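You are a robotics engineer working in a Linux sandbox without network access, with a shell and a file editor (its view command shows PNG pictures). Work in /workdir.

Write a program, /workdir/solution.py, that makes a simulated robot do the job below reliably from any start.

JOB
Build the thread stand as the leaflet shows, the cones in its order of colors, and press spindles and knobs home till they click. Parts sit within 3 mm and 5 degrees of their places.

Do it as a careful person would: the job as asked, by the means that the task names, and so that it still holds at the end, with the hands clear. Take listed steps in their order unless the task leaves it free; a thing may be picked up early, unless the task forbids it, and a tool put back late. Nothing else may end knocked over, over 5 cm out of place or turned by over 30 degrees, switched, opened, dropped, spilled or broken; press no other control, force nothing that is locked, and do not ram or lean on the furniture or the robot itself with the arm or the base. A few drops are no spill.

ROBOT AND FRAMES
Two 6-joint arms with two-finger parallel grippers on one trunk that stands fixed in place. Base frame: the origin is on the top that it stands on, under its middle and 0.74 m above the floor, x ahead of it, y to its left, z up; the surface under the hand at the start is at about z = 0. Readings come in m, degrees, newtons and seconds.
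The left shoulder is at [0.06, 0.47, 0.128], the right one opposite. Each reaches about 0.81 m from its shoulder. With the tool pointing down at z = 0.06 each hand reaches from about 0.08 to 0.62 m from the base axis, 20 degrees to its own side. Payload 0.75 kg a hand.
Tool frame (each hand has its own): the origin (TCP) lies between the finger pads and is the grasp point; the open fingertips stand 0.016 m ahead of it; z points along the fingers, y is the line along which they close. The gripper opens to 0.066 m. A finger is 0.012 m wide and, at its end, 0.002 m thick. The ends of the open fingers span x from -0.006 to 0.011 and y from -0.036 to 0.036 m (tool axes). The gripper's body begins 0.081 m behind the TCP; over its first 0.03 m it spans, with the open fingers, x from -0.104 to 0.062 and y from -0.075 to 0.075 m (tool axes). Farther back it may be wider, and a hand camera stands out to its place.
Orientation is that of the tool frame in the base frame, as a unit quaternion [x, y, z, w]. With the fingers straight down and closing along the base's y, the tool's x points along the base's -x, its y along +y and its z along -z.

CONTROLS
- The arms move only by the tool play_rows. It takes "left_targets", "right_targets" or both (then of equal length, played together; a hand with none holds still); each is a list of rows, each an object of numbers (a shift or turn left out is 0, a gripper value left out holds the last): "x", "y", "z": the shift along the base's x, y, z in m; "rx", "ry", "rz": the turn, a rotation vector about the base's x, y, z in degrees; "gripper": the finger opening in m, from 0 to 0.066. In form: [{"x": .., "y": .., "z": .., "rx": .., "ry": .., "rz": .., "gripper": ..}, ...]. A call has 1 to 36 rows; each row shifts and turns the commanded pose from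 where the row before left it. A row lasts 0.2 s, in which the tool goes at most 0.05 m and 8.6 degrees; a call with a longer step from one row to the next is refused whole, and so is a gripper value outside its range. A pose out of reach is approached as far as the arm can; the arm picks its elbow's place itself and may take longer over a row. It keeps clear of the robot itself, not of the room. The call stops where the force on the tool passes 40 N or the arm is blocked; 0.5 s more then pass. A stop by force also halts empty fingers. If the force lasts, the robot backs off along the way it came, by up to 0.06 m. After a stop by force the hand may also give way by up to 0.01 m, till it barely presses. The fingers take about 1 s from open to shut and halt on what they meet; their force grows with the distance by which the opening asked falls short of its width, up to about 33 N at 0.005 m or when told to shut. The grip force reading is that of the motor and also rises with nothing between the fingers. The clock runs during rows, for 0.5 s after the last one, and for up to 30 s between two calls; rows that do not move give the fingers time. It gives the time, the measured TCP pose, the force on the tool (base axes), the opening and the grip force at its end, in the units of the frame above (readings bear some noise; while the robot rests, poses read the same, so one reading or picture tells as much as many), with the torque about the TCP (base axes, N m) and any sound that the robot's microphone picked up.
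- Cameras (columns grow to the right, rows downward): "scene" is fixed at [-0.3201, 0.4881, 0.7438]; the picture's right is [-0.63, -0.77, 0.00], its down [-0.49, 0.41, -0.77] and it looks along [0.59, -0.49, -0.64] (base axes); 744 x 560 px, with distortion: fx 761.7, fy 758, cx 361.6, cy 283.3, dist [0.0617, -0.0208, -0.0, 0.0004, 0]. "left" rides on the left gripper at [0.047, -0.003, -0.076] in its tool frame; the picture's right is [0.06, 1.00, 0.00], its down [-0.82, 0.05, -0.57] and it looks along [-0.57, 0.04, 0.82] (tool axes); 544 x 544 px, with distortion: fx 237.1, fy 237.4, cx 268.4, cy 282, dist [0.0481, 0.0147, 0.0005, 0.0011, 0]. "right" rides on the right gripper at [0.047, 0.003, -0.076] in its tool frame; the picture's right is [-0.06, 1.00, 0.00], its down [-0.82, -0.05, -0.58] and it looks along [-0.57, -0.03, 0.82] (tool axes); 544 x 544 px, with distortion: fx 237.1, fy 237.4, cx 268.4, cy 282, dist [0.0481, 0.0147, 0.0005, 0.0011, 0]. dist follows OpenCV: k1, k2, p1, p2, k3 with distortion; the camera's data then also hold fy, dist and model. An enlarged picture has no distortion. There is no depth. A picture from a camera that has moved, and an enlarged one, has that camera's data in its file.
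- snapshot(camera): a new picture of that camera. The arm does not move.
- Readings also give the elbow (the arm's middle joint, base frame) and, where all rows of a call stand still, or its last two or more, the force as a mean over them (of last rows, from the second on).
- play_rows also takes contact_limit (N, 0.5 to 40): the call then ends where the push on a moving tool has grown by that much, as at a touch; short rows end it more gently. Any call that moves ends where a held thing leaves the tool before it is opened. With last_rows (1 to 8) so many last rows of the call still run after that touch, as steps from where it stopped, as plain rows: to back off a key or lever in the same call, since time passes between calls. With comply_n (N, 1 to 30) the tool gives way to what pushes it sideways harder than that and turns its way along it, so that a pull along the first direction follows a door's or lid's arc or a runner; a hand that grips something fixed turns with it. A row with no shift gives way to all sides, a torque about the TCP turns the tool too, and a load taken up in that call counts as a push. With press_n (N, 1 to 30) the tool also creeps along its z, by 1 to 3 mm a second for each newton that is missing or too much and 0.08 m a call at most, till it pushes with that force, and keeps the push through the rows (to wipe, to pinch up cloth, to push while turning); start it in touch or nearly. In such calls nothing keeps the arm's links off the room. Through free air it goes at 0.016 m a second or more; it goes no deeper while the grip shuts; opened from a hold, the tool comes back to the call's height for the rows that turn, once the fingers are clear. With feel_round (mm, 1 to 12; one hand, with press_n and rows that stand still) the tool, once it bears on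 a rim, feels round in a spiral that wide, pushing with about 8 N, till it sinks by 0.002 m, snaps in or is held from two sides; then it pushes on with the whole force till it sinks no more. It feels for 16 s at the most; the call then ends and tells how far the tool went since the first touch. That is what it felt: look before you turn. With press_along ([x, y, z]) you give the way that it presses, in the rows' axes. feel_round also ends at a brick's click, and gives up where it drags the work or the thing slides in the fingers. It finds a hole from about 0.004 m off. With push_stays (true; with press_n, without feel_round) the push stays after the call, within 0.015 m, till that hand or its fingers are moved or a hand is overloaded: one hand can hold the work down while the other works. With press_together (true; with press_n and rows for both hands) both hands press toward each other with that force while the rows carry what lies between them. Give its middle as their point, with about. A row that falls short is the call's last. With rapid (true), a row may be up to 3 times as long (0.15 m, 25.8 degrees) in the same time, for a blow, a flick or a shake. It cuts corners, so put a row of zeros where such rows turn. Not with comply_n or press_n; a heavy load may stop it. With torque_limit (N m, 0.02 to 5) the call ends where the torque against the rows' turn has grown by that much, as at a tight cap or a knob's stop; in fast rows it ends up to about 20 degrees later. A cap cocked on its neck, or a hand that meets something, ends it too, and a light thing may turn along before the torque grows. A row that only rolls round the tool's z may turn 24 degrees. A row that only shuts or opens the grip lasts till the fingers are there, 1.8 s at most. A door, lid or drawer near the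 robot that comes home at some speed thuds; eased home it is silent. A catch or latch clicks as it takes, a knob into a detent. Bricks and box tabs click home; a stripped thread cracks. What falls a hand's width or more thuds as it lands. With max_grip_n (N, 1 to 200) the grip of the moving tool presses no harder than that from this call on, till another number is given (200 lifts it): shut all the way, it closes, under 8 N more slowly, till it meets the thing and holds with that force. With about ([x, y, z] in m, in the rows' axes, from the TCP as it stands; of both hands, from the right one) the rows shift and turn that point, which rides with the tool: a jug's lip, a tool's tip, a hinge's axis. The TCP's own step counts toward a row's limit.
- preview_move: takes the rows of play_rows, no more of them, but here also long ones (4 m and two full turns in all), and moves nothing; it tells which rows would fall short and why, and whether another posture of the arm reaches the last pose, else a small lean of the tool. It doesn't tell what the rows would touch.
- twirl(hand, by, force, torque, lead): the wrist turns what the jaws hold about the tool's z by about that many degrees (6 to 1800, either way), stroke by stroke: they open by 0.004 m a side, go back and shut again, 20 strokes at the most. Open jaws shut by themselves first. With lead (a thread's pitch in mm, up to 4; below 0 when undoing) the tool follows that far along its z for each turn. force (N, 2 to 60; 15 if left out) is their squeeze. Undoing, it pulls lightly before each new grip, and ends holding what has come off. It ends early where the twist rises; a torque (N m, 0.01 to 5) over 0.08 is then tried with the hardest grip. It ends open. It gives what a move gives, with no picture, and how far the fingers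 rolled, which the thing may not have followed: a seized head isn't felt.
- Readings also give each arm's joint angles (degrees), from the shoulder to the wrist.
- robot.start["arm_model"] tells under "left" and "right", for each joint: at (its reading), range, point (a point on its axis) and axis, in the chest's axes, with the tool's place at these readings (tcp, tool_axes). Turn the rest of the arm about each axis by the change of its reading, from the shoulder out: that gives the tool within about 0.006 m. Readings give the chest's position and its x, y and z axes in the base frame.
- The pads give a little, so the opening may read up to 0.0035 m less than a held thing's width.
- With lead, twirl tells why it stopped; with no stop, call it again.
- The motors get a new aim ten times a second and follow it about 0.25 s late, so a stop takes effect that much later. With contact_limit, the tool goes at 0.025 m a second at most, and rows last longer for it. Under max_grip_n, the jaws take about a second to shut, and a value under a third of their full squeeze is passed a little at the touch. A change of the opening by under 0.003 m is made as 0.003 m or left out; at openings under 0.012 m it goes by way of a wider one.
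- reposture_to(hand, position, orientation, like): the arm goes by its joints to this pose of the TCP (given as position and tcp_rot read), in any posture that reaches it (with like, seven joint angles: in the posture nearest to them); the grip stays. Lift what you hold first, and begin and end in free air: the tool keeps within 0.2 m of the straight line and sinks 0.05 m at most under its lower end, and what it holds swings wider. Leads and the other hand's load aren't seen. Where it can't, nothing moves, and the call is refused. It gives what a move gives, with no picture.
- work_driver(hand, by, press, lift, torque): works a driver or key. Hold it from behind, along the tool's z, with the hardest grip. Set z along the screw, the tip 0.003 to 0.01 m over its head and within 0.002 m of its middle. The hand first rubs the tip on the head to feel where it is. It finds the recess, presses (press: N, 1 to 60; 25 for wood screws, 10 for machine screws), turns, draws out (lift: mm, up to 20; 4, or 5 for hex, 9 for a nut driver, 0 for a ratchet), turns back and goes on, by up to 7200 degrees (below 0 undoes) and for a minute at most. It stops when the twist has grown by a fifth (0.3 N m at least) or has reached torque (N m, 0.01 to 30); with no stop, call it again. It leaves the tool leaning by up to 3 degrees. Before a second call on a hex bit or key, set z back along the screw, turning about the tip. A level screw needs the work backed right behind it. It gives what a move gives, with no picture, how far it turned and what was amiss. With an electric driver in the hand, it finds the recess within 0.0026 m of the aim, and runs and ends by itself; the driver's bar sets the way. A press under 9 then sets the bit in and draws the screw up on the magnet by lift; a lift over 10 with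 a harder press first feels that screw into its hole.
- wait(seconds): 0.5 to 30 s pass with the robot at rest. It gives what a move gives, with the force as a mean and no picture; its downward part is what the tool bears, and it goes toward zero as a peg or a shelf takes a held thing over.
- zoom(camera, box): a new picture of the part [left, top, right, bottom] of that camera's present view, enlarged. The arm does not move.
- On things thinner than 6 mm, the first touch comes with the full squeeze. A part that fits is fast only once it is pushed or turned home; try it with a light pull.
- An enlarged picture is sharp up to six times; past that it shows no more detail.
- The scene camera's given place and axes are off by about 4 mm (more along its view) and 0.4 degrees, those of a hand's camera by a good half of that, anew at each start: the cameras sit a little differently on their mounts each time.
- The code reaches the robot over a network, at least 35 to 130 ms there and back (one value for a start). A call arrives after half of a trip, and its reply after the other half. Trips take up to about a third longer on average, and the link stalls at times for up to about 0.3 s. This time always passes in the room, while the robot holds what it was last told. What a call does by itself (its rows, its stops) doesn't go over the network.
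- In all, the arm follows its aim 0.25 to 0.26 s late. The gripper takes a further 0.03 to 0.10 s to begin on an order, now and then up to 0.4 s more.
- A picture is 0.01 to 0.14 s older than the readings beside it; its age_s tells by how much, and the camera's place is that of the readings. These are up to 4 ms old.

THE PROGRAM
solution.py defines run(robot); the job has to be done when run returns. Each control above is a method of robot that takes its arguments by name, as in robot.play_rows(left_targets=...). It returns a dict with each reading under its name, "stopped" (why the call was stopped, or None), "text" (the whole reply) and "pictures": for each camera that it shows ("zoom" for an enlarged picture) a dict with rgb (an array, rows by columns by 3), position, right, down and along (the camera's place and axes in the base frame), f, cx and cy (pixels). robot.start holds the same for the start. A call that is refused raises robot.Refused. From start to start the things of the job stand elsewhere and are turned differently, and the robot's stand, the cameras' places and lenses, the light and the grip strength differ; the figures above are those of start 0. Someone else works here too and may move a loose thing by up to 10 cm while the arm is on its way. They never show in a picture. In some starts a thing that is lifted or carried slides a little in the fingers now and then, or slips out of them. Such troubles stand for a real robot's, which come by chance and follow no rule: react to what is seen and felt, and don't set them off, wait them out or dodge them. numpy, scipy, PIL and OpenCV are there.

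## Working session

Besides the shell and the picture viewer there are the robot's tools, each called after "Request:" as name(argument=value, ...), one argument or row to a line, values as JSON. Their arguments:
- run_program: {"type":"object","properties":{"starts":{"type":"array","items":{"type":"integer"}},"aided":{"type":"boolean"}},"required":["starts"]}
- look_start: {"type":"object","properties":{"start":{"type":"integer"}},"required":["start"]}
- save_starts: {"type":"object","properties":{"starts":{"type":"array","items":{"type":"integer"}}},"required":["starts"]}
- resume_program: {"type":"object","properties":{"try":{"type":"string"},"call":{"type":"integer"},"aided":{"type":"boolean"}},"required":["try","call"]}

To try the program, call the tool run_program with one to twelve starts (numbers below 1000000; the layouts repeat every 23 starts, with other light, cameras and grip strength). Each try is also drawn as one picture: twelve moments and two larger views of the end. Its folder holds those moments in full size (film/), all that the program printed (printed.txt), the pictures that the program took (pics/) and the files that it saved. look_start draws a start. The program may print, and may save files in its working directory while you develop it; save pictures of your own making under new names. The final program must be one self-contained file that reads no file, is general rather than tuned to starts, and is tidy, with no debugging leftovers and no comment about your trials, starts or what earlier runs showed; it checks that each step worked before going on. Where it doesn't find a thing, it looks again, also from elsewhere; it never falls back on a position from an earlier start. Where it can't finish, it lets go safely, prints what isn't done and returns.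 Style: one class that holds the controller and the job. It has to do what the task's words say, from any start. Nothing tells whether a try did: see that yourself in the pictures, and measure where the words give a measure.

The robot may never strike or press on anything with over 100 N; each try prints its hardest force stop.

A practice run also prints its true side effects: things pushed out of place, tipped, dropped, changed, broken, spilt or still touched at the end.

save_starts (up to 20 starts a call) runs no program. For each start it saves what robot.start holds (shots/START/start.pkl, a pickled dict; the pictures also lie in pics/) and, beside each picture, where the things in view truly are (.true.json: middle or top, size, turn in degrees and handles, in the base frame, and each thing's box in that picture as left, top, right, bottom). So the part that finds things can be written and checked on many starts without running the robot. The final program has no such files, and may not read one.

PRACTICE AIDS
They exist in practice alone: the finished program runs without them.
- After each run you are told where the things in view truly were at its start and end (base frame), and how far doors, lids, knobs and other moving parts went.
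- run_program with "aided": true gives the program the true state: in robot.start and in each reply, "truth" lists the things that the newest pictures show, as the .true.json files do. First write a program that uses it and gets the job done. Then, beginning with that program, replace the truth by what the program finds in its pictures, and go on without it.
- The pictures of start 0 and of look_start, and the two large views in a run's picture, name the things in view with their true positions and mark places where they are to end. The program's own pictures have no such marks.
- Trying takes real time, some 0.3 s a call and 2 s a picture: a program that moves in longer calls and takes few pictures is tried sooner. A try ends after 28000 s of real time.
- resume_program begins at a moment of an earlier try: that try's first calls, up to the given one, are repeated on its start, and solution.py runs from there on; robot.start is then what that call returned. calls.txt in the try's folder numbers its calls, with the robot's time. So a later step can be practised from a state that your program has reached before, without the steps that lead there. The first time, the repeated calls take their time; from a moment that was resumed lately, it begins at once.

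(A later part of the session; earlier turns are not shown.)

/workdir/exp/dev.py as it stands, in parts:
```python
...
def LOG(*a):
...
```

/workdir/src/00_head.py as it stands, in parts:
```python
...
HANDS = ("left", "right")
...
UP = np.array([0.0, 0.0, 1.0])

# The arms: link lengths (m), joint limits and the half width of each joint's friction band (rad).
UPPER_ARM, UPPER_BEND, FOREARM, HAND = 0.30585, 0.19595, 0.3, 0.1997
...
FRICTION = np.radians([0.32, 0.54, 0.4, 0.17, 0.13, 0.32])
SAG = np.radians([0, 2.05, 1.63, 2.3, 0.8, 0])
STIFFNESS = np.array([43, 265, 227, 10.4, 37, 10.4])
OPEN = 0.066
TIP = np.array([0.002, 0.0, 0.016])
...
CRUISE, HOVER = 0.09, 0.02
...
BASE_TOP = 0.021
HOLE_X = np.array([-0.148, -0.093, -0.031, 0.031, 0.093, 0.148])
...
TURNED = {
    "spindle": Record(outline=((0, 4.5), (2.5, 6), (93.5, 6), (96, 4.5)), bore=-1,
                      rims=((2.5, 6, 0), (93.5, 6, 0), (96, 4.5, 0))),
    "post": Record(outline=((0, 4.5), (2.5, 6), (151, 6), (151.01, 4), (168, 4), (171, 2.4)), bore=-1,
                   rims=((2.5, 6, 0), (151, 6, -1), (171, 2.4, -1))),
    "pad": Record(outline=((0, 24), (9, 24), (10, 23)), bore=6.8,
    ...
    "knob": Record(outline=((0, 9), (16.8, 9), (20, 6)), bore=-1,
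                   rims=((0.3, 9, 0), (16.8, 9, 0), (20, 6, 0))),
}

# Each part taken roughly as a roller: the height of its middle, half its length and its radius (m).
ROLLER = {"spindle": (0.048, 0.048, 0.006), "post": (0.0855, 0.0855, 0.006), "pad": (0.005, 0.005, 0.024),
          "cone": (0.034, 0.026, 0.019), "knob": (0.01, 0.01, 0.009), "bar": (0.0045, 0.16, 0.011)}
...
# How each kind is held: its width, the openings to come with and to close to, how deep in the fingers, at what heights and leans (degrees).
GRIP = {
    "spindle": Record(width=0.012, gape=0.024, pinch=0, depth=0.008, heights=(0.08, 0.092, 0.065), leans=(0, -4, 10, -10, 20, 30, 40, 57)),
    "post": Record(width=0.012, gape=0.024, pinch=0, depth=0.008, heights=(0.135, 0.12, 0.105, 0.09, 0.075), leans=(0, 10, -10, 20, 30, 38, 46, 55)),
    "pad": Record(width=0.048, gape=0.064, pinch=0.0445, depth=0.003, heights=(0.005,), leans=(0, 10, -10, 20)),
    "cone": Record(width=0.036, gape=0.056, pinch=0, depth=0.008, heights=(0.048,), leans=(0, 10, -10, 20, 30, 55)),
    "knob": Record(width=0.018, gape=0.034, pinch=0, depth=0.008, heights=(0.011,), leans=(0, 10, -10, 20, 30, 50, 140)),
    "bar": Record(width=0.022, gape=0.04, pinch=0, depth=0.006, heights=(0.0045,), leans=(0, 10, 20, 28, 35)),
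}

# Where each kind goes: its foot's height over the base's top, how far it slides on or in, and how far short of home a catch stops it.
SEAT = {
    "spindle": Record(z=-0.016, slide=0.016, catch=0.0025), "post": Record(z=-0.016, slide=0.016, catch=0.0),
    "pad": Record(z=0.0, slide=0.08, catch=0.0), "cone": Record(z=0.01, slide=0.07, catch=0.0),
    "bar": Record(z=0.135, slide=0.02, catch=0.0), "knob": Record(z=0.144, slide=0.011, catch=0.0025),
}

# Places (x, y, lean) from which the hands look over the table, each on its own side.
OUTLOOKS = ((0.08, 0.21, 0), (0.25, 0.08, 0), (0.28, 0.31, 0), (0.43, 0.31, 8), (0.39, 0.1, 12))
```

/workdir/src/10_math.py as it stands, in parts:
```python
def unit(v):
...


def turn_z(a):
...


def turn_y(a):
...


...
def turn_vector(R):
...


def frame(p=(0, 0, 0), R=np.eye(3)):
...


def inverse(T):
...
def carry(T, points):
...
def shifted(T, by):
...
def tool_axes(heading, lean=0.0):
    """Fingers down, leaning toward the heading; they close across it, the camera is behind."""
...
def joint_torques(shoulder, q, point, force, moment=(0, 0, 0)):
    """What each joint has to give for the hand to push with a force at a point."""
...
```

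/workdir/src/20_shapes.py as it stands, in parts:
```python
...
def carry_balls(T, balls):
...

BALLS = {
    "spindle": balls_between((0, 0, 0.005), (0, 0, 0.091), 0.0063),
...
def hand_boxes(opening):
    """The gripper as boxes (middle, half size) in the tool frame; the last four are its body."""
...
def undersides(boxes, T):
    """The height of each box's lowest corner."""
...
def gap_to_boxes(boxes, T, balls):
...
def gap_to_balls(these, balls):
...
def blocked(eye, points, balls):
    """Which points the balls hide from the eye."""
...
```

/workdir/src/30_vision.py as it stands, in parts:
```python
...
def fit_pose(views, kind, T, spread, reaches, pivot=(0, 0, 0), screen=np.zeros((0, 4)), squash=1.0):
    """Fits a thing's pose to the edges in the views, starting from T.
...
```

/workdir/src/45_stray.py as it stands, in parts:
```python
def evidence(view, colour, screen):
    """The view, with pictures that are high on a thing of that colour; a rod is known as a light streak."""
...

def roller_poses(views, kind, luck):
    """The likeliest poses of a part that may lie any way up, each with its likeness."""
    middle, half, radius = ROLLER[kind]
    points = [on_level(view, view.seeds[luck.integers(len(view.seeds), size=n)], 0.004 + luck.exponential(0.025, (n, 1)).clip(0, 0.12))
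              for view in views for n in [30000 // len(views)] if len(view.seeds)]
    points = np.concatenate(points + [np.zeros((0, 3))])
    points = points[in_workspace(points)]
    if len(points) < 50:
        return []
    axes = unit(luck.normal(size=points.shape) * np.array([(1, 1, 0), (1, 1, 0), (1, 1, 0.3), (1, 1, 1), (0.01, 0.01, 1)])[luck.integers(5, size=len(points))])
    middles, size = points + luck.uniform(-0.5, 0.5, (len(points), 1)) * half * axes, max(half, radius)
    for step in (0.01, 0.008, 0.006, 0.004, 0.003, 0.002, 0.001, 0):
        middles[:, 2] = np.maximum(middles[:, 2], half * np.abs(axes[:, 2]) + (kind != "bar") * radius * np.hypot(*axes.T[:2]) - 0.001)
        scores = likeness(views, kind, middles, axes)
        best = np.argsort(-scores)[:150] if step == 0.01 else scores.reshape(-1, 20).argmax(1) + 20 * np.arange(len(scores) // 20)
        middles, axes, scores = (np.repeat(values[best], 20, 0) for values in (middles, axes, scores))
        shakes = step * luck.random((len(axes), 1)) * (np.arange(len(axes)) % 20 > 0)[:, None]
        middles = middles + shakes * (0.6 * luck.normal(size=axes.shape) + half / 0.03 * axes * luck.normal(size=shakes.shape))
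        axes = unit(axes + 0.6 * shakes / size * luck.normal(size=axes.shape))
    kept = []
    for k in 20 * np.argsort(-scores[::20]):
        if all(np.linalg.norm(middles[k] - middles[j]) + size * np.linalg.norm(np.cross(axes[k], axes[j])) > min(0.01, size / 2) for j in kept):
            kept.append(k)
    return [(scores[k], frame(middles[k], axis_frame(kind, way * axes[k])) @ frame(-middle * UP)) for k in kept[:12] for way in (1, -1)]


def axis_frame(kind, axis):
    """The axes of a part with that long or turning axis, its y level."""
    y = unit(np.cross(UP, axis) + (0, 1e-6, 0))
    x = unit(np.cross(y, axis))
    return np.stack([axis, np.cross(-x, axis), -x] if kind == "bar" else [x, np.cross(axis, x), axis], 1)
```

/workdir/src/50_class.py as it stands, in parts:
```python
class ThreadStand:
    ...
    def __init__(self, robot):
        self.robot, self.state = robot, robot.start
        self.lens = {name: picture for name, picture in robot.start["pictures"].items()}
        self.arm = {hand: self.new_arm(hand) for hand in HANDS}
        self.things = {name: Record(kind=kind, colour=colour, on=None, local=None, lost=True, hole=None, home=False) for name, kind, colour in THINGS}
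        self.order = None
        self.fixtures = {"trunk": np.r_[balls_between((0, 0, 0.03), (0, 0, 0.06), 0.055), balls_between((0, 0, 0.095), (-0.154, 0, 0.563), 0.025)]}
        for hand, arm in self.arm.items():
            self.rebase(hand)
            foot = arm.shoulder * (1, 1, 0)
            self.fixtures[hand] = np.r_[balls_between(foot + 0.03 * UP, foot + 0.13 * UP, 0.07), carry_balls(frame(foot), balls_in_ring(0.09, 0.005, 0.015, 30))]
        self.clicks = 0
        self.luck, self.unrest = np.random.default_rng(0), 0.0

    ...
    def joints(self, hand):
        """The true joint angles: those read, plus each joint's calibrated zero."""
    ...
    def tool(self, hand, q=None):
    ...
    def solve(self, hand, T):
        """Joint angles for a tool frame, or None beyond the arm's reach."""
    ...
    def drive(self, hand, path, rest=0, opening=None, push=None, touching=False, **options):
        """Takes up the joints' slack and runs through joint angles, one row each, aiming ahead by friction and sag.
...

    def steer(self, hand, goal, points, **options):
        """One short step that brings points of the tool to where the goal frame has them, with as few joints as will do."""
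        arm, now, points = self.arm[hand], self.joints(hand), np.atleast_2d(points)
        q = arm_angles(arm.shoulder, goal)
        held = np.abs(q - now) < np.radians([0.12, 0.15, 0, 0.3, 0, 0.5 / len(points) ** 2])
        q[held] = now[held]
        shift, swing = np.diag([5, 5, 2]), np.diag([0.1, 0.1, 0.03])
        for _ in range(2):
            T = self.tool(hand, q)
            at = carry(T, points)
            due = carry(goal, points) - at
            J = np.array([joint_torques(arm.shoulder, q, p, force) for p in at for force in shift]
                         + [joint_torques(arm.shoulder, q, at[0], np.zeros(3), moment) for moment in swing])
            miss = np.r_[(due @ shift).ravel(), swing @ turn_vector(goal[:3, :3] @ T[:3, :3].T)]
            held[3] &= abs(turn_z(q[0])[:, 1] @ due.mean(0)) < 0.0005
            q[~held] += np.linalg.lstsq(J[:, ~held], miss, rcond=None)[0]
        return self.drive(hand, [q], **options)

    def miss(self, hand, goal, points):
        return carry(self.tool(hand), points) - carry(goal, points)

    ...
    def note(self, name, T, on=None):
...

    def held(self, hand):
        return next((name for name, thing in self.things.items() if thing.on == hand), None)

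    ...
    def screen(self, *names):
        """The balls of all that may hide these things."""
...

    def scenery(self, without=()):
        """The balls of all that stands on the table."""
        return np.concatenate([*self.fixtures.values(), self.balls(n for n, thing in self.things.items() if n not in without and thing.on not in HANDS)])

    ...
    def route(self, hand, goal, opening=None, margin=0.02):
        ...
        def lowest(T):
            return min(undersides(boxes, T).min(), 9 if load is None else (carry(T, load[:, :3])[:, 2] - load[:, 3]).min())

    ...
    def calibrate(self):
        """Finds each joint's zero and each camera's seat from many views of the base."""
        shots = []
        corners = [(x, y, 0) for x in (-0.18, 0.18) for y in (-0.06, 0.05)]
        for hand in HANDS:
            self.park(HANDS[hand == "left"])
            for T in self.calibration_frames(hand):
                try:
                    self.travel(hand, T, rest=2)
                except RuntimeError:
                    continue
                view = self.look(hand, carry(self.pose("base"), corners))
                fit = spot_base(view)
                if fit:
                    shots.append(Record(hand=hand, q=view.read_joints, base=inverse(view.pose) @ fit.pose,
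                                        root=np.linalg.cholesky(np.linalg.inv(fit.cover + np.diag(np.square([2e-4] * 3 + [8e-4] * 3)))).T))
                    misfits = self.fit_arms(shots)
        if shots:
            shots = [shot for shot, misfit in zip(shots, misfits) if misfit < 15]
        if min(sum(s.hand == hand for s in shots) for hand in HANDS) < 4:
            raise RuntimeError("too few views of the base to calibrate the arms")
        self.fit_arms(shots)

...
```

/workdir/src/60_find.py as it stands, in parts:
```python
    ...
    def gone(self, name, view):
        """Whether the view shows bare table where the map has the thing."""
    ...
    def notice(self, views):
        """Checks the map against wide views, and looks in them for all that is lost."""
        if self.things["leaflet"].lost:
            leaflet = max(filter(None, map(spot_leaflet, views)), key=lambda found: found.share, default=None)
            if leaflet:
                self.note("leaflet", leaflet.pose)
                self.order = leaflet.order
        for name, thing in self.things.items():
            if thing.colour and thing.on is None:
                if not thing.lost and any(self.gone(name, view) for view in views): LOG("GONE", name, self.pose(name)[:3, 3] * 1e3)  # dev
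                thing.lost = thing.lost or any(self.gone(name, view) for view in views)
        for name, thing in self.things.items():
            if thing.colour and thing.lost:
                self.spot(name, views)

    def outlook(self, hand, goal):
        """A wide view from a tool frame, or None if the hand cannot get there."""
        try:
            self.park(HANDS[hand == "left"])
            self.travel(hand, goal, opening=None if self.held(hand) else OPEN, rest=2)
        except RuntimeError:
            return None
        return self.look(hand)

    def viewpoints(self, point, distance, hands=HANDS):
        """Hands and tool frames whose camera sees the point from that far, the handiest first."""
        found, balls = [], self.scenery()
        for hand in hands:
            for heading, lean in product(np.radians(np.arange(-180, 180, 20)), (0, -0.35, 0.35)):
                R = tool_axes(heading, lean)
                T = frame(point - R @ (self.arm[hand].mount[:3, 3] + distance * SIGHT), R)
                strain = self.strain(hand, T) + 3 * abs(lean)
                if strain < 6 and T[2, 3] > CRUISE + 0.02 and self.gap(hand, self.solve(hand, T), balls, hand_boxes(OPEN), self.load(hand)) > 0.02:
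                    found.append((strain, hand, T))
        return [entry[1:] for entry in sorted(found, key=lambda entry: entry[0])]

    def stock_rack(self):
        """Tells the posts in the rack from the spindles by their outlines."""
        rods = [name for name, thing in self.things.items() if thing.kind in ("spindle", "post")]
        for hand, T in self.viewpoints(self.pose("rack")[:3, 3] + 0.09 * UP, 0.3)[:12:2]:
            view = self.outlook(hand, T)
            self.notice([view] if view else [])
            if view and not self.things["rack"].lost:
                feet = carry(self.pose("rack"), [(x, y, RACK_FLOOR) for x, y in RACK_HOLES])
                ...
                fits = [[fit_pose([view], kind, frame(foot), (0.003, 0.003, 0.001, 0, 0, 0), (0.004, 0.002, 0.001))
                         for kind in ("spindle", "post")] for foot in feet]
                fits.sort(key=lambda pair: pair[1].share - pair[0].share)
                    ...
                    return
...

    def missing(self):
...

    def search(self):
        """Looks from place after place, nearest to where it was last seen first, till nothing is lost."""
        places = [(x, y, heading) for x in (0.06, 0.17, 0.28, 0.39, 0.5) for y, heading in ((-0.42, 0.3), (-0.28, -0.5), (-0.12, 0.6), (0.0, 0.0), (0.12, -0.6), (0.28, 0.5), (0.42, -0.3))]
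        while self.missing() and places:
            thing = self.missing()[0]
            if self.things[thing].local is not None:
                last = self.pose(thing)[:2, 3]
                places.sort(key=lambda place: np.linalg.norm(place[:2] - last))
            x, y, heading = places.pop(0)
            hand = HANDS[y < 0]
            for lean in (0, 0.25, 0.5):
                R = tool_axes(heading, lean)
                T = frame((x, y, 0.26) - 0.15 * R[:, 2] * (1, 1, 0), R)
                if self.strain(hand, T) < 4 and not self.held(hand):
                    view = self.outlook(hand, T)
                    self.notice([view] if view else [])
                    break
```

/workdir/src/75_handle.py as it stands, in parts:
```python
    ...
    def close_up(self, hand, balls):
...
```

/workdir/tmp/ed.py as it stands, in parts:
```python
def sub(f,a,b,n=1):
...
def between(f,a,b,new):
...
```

View /workdir/tmp/m.png

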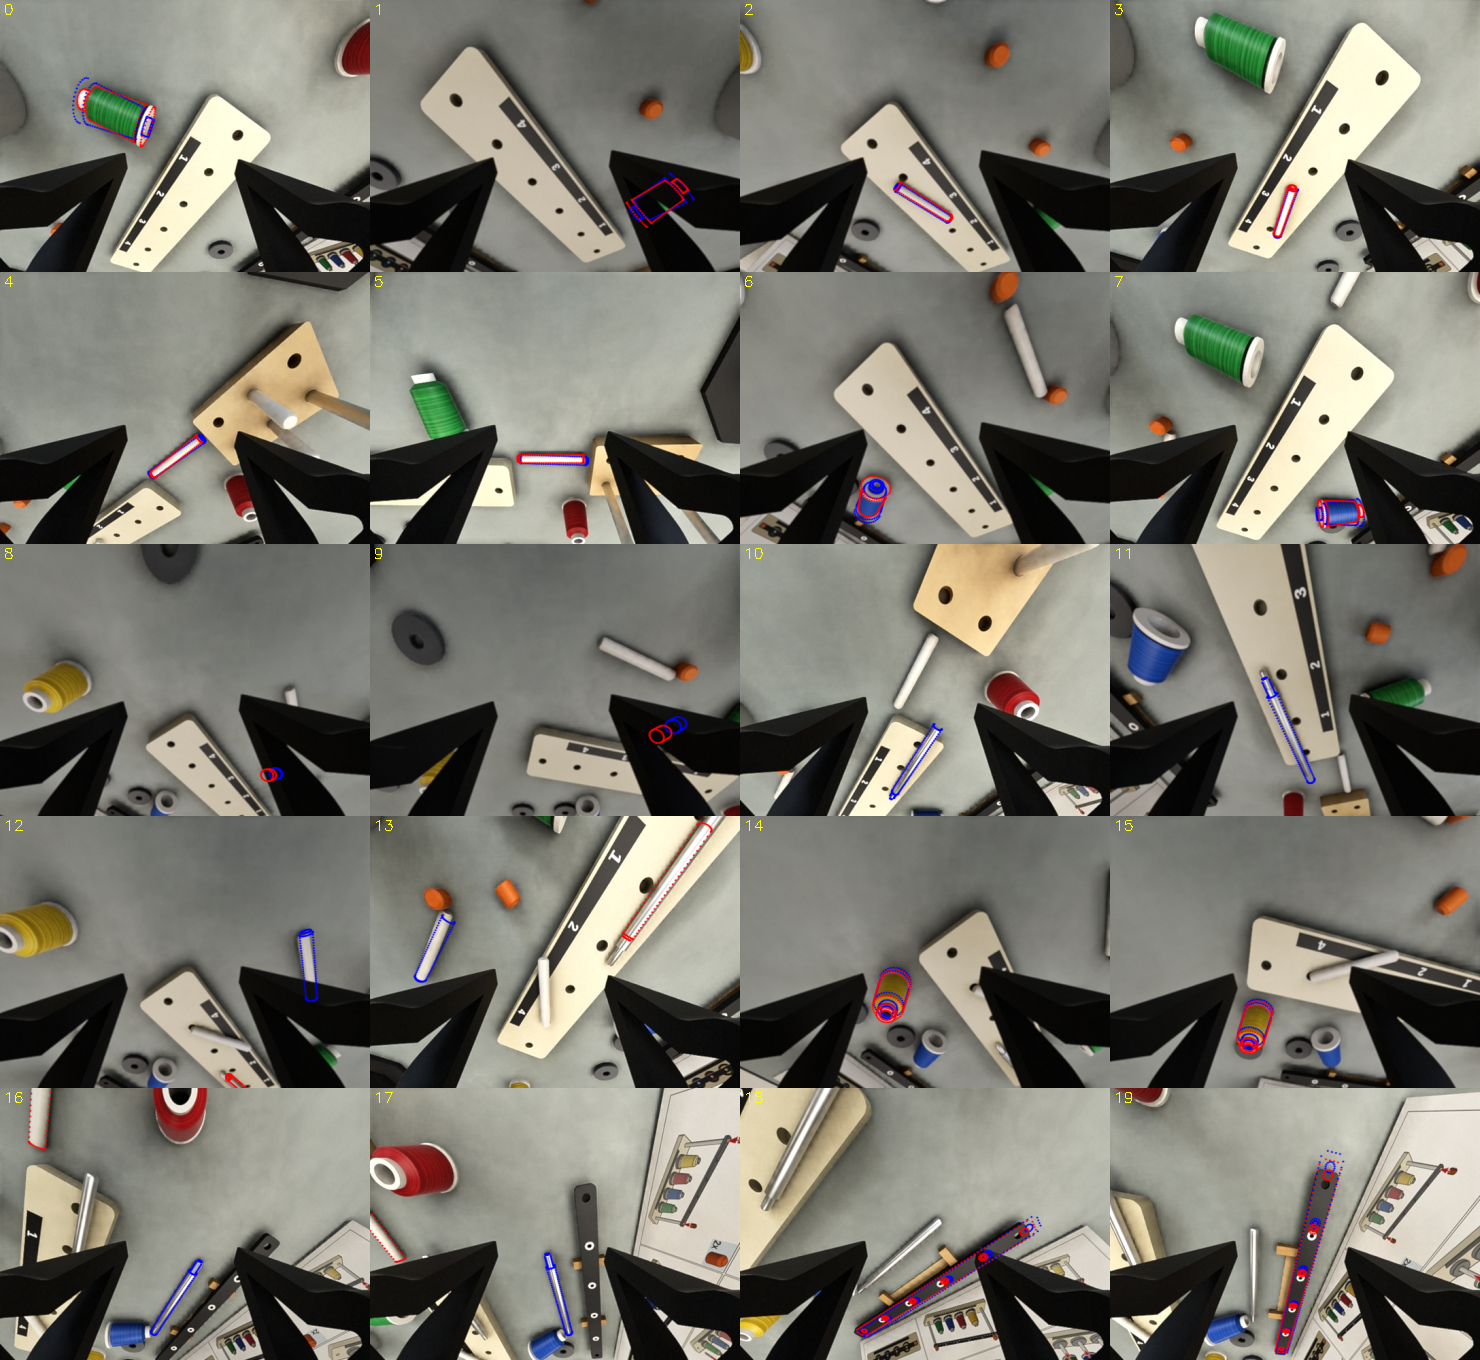

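```bash
cd /workdir && cp -r src tmp/src_037 && cat > tmp/e1.py <<'EOF'
exec(open('/workdir/tmp/ed.py').read())
# ---------- head
between('src/00_head.py','GRIP = {','# Places (x, y, lean)','''GRIP = {
    "spindle": Record(width=0.012, gape=0.024, pinch=0, depth=0.008, heights=(0.08, 0.092, 0.065, 0.05), leans=(0, -4, 10, -10, 20, 30, 40, 52, 90)),
    "post": Record(width=0.012, gape=0.024, pinch=0, depth=0.008, heights=(0.135, 0.12, 0.105, 0.09, 0.075, 0.06), leans=(0, 10, -10, 20, 30, 38, 46, 54, 90)),
    "pad": Record(width=0.048, gape=0.064, pinch=0.0445, depth=0.003, heights=(0.005,), leans=(0, 10, -10, 20, 40, 90)),
    "cone": Record(width=0.036, gape=0.056, pinch=0, depth=0.008, heights=(0.048, 0.034), leans=(0, 10, -10, 20, 30, 45, 55, 70, 95, 135)),
    "knob": Record(width=0.018, gape=0.034, pinch=0, depth=0.008, heights=(0.011,), leans=(0, 10, -10, 20, 30, 40, 48, 90, 135)),
    "bar": Record(width=0.022, gape=0.04, pinch=0, depth=0.006, heights=(0.0045,), leans=(0, 10, 20, 28, 35)),
}

# Where each kind goes: its foot's height over the base's top, how far it slides on or in, and how far short of home a catch stops it.
SEAT = {
    "spindle": Record(z=-0.016, slide=0.016, catch=0.0013), "post": Record(z=-0.016, slide=0.016, catch=0.0),
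    "pad": Record(z=0.0, slide=0.08, catch=0.0), "cone": Record(z=0.01, slide=0.07, catch=0.0),
    "bar": Record(z=0.135, slide=0.02, catch=0.0), "knob": Record(z=0.144, slide=0.011, catch=0.0013),
}

''')
sub('src/00_head.py','SAG = np','JITTER = np.radians([0.15, 0.15, 0.15, 0.11, 0.11, 0.13])\nSAG = np')
sub('src/00_head.py','# The arms: link lengths (m), joint limits and the half width of each joint\'s friction band (rad).',
    '# The arms: link lengths (m); each joint\'s limits, half friction band, jitter per move (rad), sag (rad/m) and stiffness (N m/rad).')
sub('src/00_head.py','rims=((0.3, 9, 0), (16.8, 9, 0), (20, 6, 0))','rims=((0.3, 9, 0), (16.8, 9, 0), (20, 6, 0))')
# ---------- class
sub('src/50_class.py','lost=True, hole=None, home=False)','lost=True, stray=False, hole=None, home=False)')
between('src/50_class.py','    def steer(','    def miss(','''    def steer(self, hand, goal, points, **options):
        """One short step that brings points of the tool to where the goal frame has them, moving only the joints that are worth their jitter."""
        shoulder, q, T, points = self.arm[hand].shoulder, self.joints(hand), self.tool(hand), np.atleast_2d(points)
        at, shift, swing = carry(T, points), np.diag([1, 1, 0.4]), np.diag([0.04, 0.04, 0.01])
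        J = np.array([joint_torques(shoulder, q, p, force) for p in at for force in shift]
                     + [joint_torques(shoulder, q, at[0], np.zeros(3), moment) for moment in swing])
        due = np.r_[((carry(goal, points) - at) @ shift).ravel(), swing @ turn_vector(goal[:3, :3] @ T[:3, :3].T)]
        steps = [np.linalg.lstsq(J * used, due, rcond=None)[0] * used for used in list(product((0, 1), repeat=6))[1:]]
        step = min(steps, key=lambda s: ((J @ s - due) ** 2).sum() + ((J * np.hypot(JITTER * (s != 0), 0.1 * s)) ** 2).sum())
        LOG("    steer", self.miss(hand, goal, points).mean(0) * 1e3, np.degrees(step)) if VERBOSE else 0  # dev
        return self.drive(hand, [q + step], **options)

''')
sub('src/50_class.py','''    def scenery(self, without=()):
        """The balls of all that stands on the table."""
        return np.concatenate([*self.fixtures.values(), self.balls(n for n, thing in self.things.items() if n not in without and thing.on not in HANDS)])''',
'''    def scenery(self, without=(), floor=0.0):
        """The balls of all that stands on the table and rises above the floor."""
        balls = np.concatenate([*self.fixtures.values(), self.balls(n for n, thing in self.things.items() if n not in without and thing.on not in HANDS)])
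        return balls[balls[:, 2] + balls[:, 3] > floor + 0.003]''')
sub('src/50_class.py','''    def held(self, hand):''','''    def lose(self, name):
        """Takes a part to be astray: anywhere near its place on the map, and any way up."""
        thing = self.things[name]
        self.note(name, self.pose(name))
        thing.lost, thing.stray, thing.hole, thing.home = True, True, None, False

    def held(self, hand):''')
sub('src/50_class.py','min(undersides(boxes, T).min(), 9 if load is None else (carry(T, load[:, :3])[:, 2] - load[:, 3]).min())','min(undersides(boxes, T).min(), 9 if load is None else bottom(carry_balls(T, load)))')
sub('src/20_shapes.py','''BALLS = {''','''def bottom(balls):
    return (balls[:, 2] - balls[:, 3]).min()


BALLS = {''')
# ---------- find
sub('src/60_find.py','''            if thing.colour and thing.lost:
                self.spot(name, views)''','''            if thing.colour and thing.lost and not thing.stray:
                self.spot(name, views)''')
sub('src/60_find.py','''            if thing.colour and thing.on is None:
                if''','''            if thing.colour and thing.on is None and not thing.lost:
                if''')
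sub('src/60_find.py','thing.lost = thing.lost or any(self.gone(name, view) for view in views)','thing.lost = any(self.gone(name, view) for view in views)')
sub('src/60_find.py','def viewpoints(self, point, distance, hands=HANDS):','def viewpoints(self, point, distance):')
sub('src/60_find.py','''        for hand in hands:
            for heading, lean''','''        for hand in HANDS:
            for heading, lean''')
sub('src/60_find.py','''self.gap(hand, self.solve(hand, T), balls, hand_boxes(OPEN), self.load(hand)) > 0.02''','''self.gap(hand, self.solve(hand, T), balls, hand_boxes(OPEN)) > 0.02''')
sub('src/60_find.py','opening=None if self.held(hand) else OPEN, rest=2','opening=OPEN, rest=2')
between('src/60_find.py','    def search(self):',None,'''    def search(self):
        """Looks from place after place, nearest to where a lost thing was last seen first, till nothing is lost."""
        places = [(x, y, heading) for x in (0.06, 0.17, 0.28, 0.39, 0.5)
                  for y, heading in ((-0.42, 0.3), (-0.28, -0.5), (-0.12, 0.6), (0.0, 0.0), (0.12, -0.6), (0.28, 0.5), (0.42, -0.3))]
        views, mistaken = [], []
        while self.missing() and places:
            known = [self.pose(name)[:2, 3] for name in self.missing() if self.things[name].local is not None]
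            places.sort(key=lambda place: min([np.linalg.norm(place[:2] - last) for last in known], default=0))
            x, y, heading = places.pop(0)
            hand = HANDS[y < 0]
            frames = [frame((x, y, 0.26) - 0.15 * R[:, 2] * (1, 1, 0), R) for R in (tool_axes(heading, lean) for lean in (0, 0.25, 0.5))]
            goal = next((T for T in frames if self.strain(hand, T) < 4), None)
            view = None if goal is None else self.outlook(hand, goal)
            if view:
                views.append(view)
                self.notice([view])
                for name in self.missing():
                    if self.things[name].lost and self.things[name].kind in ROLLER:
                        self.inspect(name, views, mistaken)

    def likely_poses(self, name, views, mistaken):
        """The poses at which the last views show something like a part that may lie any way up."""
        thing = self.things[name]
        alike = [n for n, other in self.things.items() if not other.lost and n not in ("base", "rack", "rest")
                 and (n == "leaflet" or thing.colour in (None, other.colour))]
        clutter = np.concatenate([*self.fixtures.values(), self.balls(alike), *(balls for n, balls in mistaken if n == name)])
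        return roller_poses([evidence(view, thing.colour, clutter) for view in views[-4:]], thing.kind, self.luck)

    def inspect(self, name, views, mistaken):
        """Looks closely, from three sides, at what is most like a lost part, and notes its pose if it is that part."""
        kind, sides, close, at = self.things[name].kind, [], [], None
        middle, half, radius = ROLLER[kind]
        poses = self.likely_poses(name, views, mistaken)
        for _ in range(7):
            if not poses or len(close) == 3:
                break
            if at is None or np.linalg.norm(carry(poses[0], middle * UP) - at) > 0.05:
                sides, close = [], []
            at, points = carry(poses[0], middle * UP), carry(poses[0], BALLS[kind][:, :3])
            for hand, T in self.viewpoints(at, 0.21 + half):
                eye = (T @ self.arm[hand].mount)[:3, 3]
                if all(unit(eye - at) @ side < 0.88 for side in sides) and blocked(eye, points, self.screen(name, "base")).mean() < 0.35:
                    break
            else:
                break
            sides.append(unit(eye - at))
            view = self.outlook(hand, T)
            if view:
                views.append(view)
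                self.notice([view])
                poses = self.likely_poses(name, views, mistaken)
                close += [self.close_up(hand, carry_balls(T, BALLS[kind]) + (0, 0, 0, 0.015)) for T in poses[:1]]
        if poses and self.things[name].lost:
            swing = 0.005 / max(half, radius)
            spread = (0.005, 0.005, 0.005, 0.1 if kind == "bar" else swing, swing, swing * (kind == "bar"))
            fit = max((fit_pose(close or views[-2:], kind, T, spread, (0.006, 0.003, 0.0015, 0.0007), middle * UP, self.screen(name)) for T in poses),
                      key=lambda fit: fit.count - 0.3 * fit.shown)
            LOG("inspected", name, len(close), round(fit.share, 2), fit.count, carry(fit.pose, middle * UP) * 1e3, fit.pose[:3, 2])  # dev
            if fit.share > 0.4 and fit.count > 40 and bottom(carry_balls(fit.pose, BALLS[kind])) > -0.005:
                self.note(name, max(self.alike(kind, fit.pose), key=lambda T: T[2, 2]))
                self.things[name].stray = True
                self.claim_seat(name)
            else:
                mistaken.append((name, carry_balls(poses[0], BALLS[kind])))

    @staticmethod
    def alike(kind, pose):
        """The pose, and its reverse if the part is the same both ways up."""
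        return [pose] + [pose @ frame(2 * ROLLER[kind][0] * UP, turn_y(np.pi))] * (kind in ("spindle", "pad", "bar"))
''')
between('src/45_stray.py','def roller_poses','    middle, half','''def roller_poses(views, kind, luck):
    """The likeliest poses of a part that may lie any way up, found by drawing many and bettering the best."""
''')
between('src/45_stray.py','    kept = []','def axis_frame','''    kept = []
    for k in 20 * np.argsort(-scores[::20]):
        if scores[k] > max(0.3, 0.75 * scores.max()) and all(
                np.linalg.norm(middles[k] - middles[j]) + size * np.linalg.norm(np.cross(axes[k], axes[j])) > min(0.006, size / 2) for j in kept):
            kept.append(k)
    LOG("  likely", kind, round(scores.max(), 2), middles[scores.argmax()] * 1e3, axes[scores.argmax()])  # dev
    return [frame(middles[k], axis_frame(kind, way * axes[k])) @ frame(-middle * UP) for k in kept[:16] for way in (1, -1)]


''')
sub('src/45_stray.py','''    """The axes of a part with that long or turning axis, its y level."""
    y = unit(np.cross(UP, axis) + (0, 1e-6, 0))
    x = unit(np.cross(y, axis))
    return np.stack([axis, np.cross(-x, axis), -x] if kind == "bar" else [x, np.cross(axis, x), axis], 1)''','''    """The axes of a part with that long or turning axis, its y level."""
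    R = turn_z(np.arctan2(axis[1], axis[0])) @ turn_y(np.arccos(np.clip(axis[2], -1, 1)))
    return R @ turn_y(-np.pi / 2) if kind == "bar" else R


def resting_pose(kind, spot, R):
    """The pose of a part that is turned so and touches the table, its middle over the spot."""
    T = frame(spot, R) @ frame(-ROLLER[kind][0] * UP)
    if kind not in TURNED:
        return shifted(T, -bottom(carry_balls(T, BALLS[kind])) * UP)
    return shifted(T, (max(r * np.hypot(*R[:2, 2]) - z * R[2, 2] for z, r in TURNED[kind].outline) / 1000 - T[2, 3]) * UP)''')
EOF
python3 tmp/e1.py && cat > src/70_plan.py <<'EOF'

    # ---- Planning grips

    def strain(self, hand, T):
        """How awkward a tool frame is for the arm; infinite out of reach."""
        q = self.solve(hand, T)
        if q is None or q[2] < np.radians(34):
            return np.inf
        q = np.degrees(q)
        return (max(58 - q[2], q[2] - 145, 0) / 13) ** 2 + (q[3] / 70) ** 2 + (q[5] / 150) ** 2 + (max(35 - q[4], q[4] - 108, 0) / 12) ** 2

    @staticmethod
    def backing(kind, hold):
        """How far the tool must go back along its fingers for them to be clear of the thing."""
        balls = carry_balls(hold, BALLS[kind])
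        return next((d for d in np.arange(0.015, 0.14, 0.005) if gap_to_boxes(hand_boxes(0), frame((0, 0, -d)), balls) > 0.008), 0.14)

    def stance(self, hand, frames, way, opening, name, floor=0.0, least=0.002):
        """The cost and frame of the best of the tool frames for handling a thing; way(T) gives the other frames that the tool must pass."""
        balls, boxes = self.scenery([name], floor), hand_boxes(opening)
        best = np.inf, None
        for strain, T in sorted(((self.strain(hand, T) + self.luck.random() * self.unrest, T) for T in frames), key=lambda pair: pair[0]):
            if strain >= best[0]:
                break
            passed = [T, *way(T)]
            strain = (strain + max(self.strain(hand, P) for P in passed)) / 2
            gap = 0.02
            for P in passed if strain < best[0] else ():
                gap = min(gap, self.gap(hand, self.solve(hand, P), balls, boxes, floor=floor))
                if gap < least:
                    break
            cost = strain + ((0.02 - gap) / 0.009) ** 2 + max(0.002 - gap, 0) / 0.0003
            if gap >= least and cost < best[0]:
                best = cost, T
        return best

    @staticmethod
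    def turnings(kind):
        return [frame(R=turn_z(a)) for a in np.radians(np.arange(0, 360, {"bar": 180, "spindle": 6}.get(kind, 12)))]

    @staticmethod
    def from_above(frames, opening, floor, roll=0.1):
        """Those of the tool frames whose fingers point down and close about level, raised as far as the fingertips need."""
        frames = [T for T in frames if abs(T[2, 1]) < roll and T[2, 2] < -0.55]
        lifts = [max(0, floor + 0.001 - undersides(hand_boxes(opening), T).min()) for T in frames]
        return [shifted(T, lift * UP) for T, lift in zip(frames, lifts) if lift < 0.006]

    def way_out(self, name, pose):
        """The shifts that free a part: first along the table if something lies over it, then up."""
        load = carry_balls(pose, BALLS[self.things[name].kind])
        balls = self.scenery([name], bottom(load))

        def gap(shift):
            return gap_to_balls(load + np.r_[shift, 0], balls)

        need = min(gap(np.zeros(3)), 0.002) - 0.002
        for far, a in [(0, 0), *product(np.arange(0.02, 0.08, 0.01), np.radians(np.arange(0, 360, 30)))]:
            slide = far * turn_z(a)[:, 0]
            if (all(gap(slide + z * UP) > (0.005 if far else need) for z in np.arange(0.005, 0.1, 0.005))
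                    and all(gap(share * slide) > need for share in (0.25, 0.5, 0.75, 1))):
                return [slide] * bool(far) + [slide + next((z for z in (0.04, 0.06, 0.08) if gap(slide + z * UP) > 0.002), 0.1) * UP]
        return [0.04 * UP]

    def grasps(self, name, pose, tight=False):
        """The ways to take a part that lies at the pose, the cheapest first; tight ones may brush against what is next to it."""
        kind, found = self.things[name].kind, []
        grip, floor = GRIP[kind], max(0.0, bottom(carry_balls(pose, BALLS[kind])) - 0.005 * (kind == "bar"))
        gape, out = grip.width + 0.007 if tight else grip.gape, self.way_out(name, pose)
        heights = grip.heights if pose[2, 2] > 0.7 else sorted(grip.heights, key=lambda height: abs(height - ROLLER[kind][0]))
        for hand, way_up, lean in product(HANDS, self.alike(kind, pose), np.radians(grip.leans)):
            R, seats = tool_axes(0, lean), lean < 1
            for height in heights:
                G = frame(height * UP - R @ (TIP - grip.depth * UP), R)
                frames = self.from_above([way_up @ Z @ G for Z in self.turnings(kind)], gape, floor, 0.45 if tight or kind == "bar" else 0.1)
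                blind = unit(carry(inverse(G @ self.arm[hand].mount), -HOVER * UP))[2] < 0.705
                if not frames or (seats and blind) or gap_to_boxes([b[-4:] for b in hand_boxes(gape)], G, BALLS[kind]) < 0.005:
                    continue
                back = self.backing(kind, inverse(G))

                def way(T):
                    far = max(back, (CRUISE - T[2, 3]) / -T[2, 2] + 0.02)
                    return [T @ frame((0, 0, -d)) for d in np.linspace(far, 0, 4, endpoint=False)] + [shifted(T, shift) for shift in out]

                cost, T = self.stance(hand, frames, way, gape, name, floor, -0.004 if tight else 0.002)
                if T is not None:
                    awkward = min(lean / (0.3 if kind == "pad" else 0.45), 2.5) ** 2 + (height != heights[0])
                    found.append(Record(hand=hand, name=name, pose=way_up, tool=T, hold=inverse(T) @ way_up, watch=way(T)[0],
                                        back=back, gape=gape, out=out, seats=seats, stop=None, cost=cost + awkward))
                    if cost < 2:
                        break
        return sorted(found, key=lambda grasp: grasp.cost)

    def seat(self, kind, hole):
        """Where a part belongs."""
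        return self.pose("base") @ frame((0 if kind == "bar" else HOLE_X[hole], 0, SEAT[kind].z))

    def aside(self, hand, kind, hold, T):
        """The shift that takes a part, held so over its seat, out of the camera's line of sight to the mouth."""
        if kind == "bar":
            return -0.028 * np.sign(T[0, 1]) * T[:3, 1]
        ahead, eye = unit(np.cross(T[:3, 1], UP)), T[:3, :3] @ (self.arm[hand].mount - hold)[:3, 3]
        radius = max(r for _, r in TURNED[kind].outline) / 1000
        return max(radius + 0.008 + HOVER * (eye @ ahead) / (eye[2] + HOVER), 0) * ahead

    def seating(self, hand, name, hold, hole):
        """The best way to seat a part that is held so; a ring may be let go a little above its seat."""
        kind = self.things[name].kind
        seat, back, best = self.seat(kind, hole), self.backing(kind, hold), Record(cost=np.inf)
        for drop in (0, 0.008, 0.016, 0.024) if kind in ("pad", "cone") else (0,):
            rise = SEAT[kind].slide + HOVER - drop

            def way(T):
                return [shifted(T, rise * UP + self.aside(hand, kind, hold, T)), shifted(T, rise / 2 * UP),
                        T @ frame((0, 0, -back / 2)), T @ frame((0, 0, -back))]

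            if drop / 0.008 < best.cost and hold[2, 2] < -0.45:
                frames = [shifted(seat @ Z @ inverse(hold), drop * UP) for Z in self.turnings(kind)]
                cost, T = self.stance(hand, frames, way, GRIP[kind].width + 0.012, name, BASE_TOP)
                if cost + drop / 0.008 < best.cost:
                    best = Record(cost=cost + drop / 0.008, tool=T, hover=way(T)[0], drop=drop)
        return best

    def setting(self, hand, name, hold, pose):
        """The best way to set a part that is held so down on the table at the pose."""
        kind = self.things[name].kind
        back, opening = self.backing(kind, hold), GRIP[kind].width + 0.012

        def way(T):
            return [shifted(T, CRUISE * UP), shifted(T, CRUISE / 2 * UP), T @ frame((0, 0, -back))]

        frames = self.from_above([pose @ Z @ inverse(hold) for Z in self.turnings(kind)], opening, 0, 0.2)
        roomy = frames and gap_to_balls(carry_balls(pose, BALLS[kind]), self.scenery([name])) > 0.012
        cost, T = self.stance(hand, frames if roomy else [], way, opening, name)
        return Record(cost=cost + 6 * (kind in RODS and pose[2, 2] > 0.7), tool=T, pose=pose)

    def direct(self, grasps, hole):
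        """The cheapest of the grasps with which a part can be seated at once, or None."""
        best = None
        for grasp in grasps:
            if grasp.seats and (best is None or grasp.cost < best.total):
                total = grasp.cost + self.seating(grasp.hand, grasp.name, grasp.hold, hole).cost
                if total < (best.total if best else np.inf):
                    best = Record(**vars(grasp), total=total)
        return best

    def free_spots(self, name, hands):
        """Bare places on the table, the roomiest and nearest to those hands first."""
        spots = np.array([(x, y, 0.02) for x in np.arange(0.05, 0.46, 0.01) for y in np.arange(-0.36, 0.361, 0.01)])
        balls = self.scenery([name])
        room = np.array([(np.linalg.norm(balls[:, :3] - spot, axis=1) - balls[:, 3]).min() for spot in spots]) - GRIP[self.things[name].kind].width / 2
        far = np.max([np.abs(np.linalg.norm(spots - self.arm[hand].shoulder, axis=1) - 0.38) for hand in hands], 0)
        cost = np.where(room > 0.015, (np.maximum(far - 0.1, 0) / 0.05) ** 2 + (np.maximum(0.06 - room, 0) / 0.02) ** 2, np.inf)
        for _ in range(6):
            if np.isfinite(cost.min()):
                spot = spots[cost.argmin()]
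                cost[np.linalg.norm(spots - spot, axis=1) < 0.05] = np.inf
                yield spot * (1, 1, 0)

    def stops(self, name, hands, lying):
        """Poses in which a part can rest at bare places: upright, and also lying if that is asked for."""
        kind = self.things[name].kind
        turns = [turn_z(np.pi / 2)]
        if lying and kind != "pad":
            tilt = {"bar": 0, "cone": np.radians(95.3)}.get(kind, np.pi / 2)
            turns += [turn_z(a) @ turn_y(tilt) for a in np.radians(np.arange(0, 360, 60))]
        return [resting_pose(kind, spot, R) for spot in self.free_spots(name, hands) for R in turns]

    def plan(self, name, hole):
        """How to take a part: for its seat, or for a stop on the table from where it can be taken better."""
        thing, pose = self.things[name], self.pose(name)
        grasps = self.grasps(name, pose) or (self.grasps(name, pose, tight=True) if thing.stray or self.unrest else [])
        best = self.direct(grasps, hole)
        if grasps and (thing.stray or thing.kind in ("pad", "cone", "knob")) and (best is None or best.total > grasps[0].cost + 4):
            hands = {grasps[0].hand, HANDS[bool(self.seat("pad", hole)[1, 3] < 0)]}
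            for stop in self.stops(name, hands, lying=pose[2, 2] < 0.7 or thing.kind == "bar"):
                settings = [(grasp, self.setting(grasp.hand, name, grasp.hold, stop)) for grasp in grasps[:6]]
                grasp, setting = min(settings, key=lambda pair: pair[0].cost + pair[1].cost)
                total = grasp.cost + setting.cost + 3
                if total < (best.total if best else np.inf):
                    then = self.direct(self.grasps(name, stop), hole)
                    total += then.total if then else 40 + 10 * self.luck.random() - 10 * stop[2, 2]
                    if total < (best.total if best else np.inf):
                        best = Record(**{**vars(grasp), "stop": stop}, total=total)
        return best
EOF
sed -i 's/^UP = np.array.*/RODS = ("spindle", "post")\n&/' src/00_head.py; sed -i 's/kind in ("spindle", "post")\]/kind in RODS]/; s/for kind in ("spindle", "post")\] for foot/for kind in RODS] for foot/' src/60_find.py; grep -n 'RODS' src/60_find.py
```

```text
83:        rods = [name for name, thing in self.things.items() if thing.kind in RODS]
91:                         for kind in RODS] for foot in feet]
```

```bash
cd /workdir && ls && ls src exp tmp && wc -l src/* && cat build.sh
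```

```text
__pycache__
build.sh
exp
pics
runs
shots
solution.py
src
start0
tmp
exp:
core.py
dev.py
drop.py
e1.py
e2.py
e3.py
e4.py
full.py
j1.py
j2.py
kin.py
p.py
t1.py
t2.py
t3.py
t4.py
t5.py
t6.py
t7.py
t8.py

src:
00_head.py
10_math.py
20_shapes.py
30_vision.py
40_spot.py
45_stray.py
50_class.py
60_find.py
70_plan.py
75_handle.py
80_job.py

tmp:
30_old.py
a.png
a.py
an1.py
an2.py
an3.py
an4.py
an5.py
b.png
basefit.py
dims.py
dims2.py
dv.py
e1.py
ed.py
ev.py
geo.py
kin.py
m.png
m0.png
m1.png
m2.png
m3.png
mont.py
off.py
ov.py
p1.txt
p2.txt
planall.py
plansp.py
plot.py
rack.py
src_037
src_v1
st.py
stat.py
truth.py
   97 src/00_head.py
  124 src/10_math.py
   93 src/20_shapes.py
  184 src/30_vision.py
   84 src/40_spot.py
   73 src/45_stray.py
  393 src/50_class.py
  179 src/60_find.py
  184 src/70_plan.py
  248 src/75_handle.py
   68 src/80_job.py
 1727 total
#!/bin/bash
cd /workdir
if [ -n "$1" ]; then cat $(ls src/*.py | grep -v 99_) exp/dev.py "$@" > solution.py; else cat src/*.py | grep -v '# dev$' > solution.py; fi
python3 -m py_compile solution.py && wc -l solution.py
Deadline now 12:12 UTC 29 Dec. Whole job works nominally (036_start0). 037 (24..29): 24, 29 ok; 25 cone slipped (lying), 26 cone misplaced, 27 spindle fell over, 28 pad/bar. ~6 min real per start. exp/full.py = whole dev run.
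```

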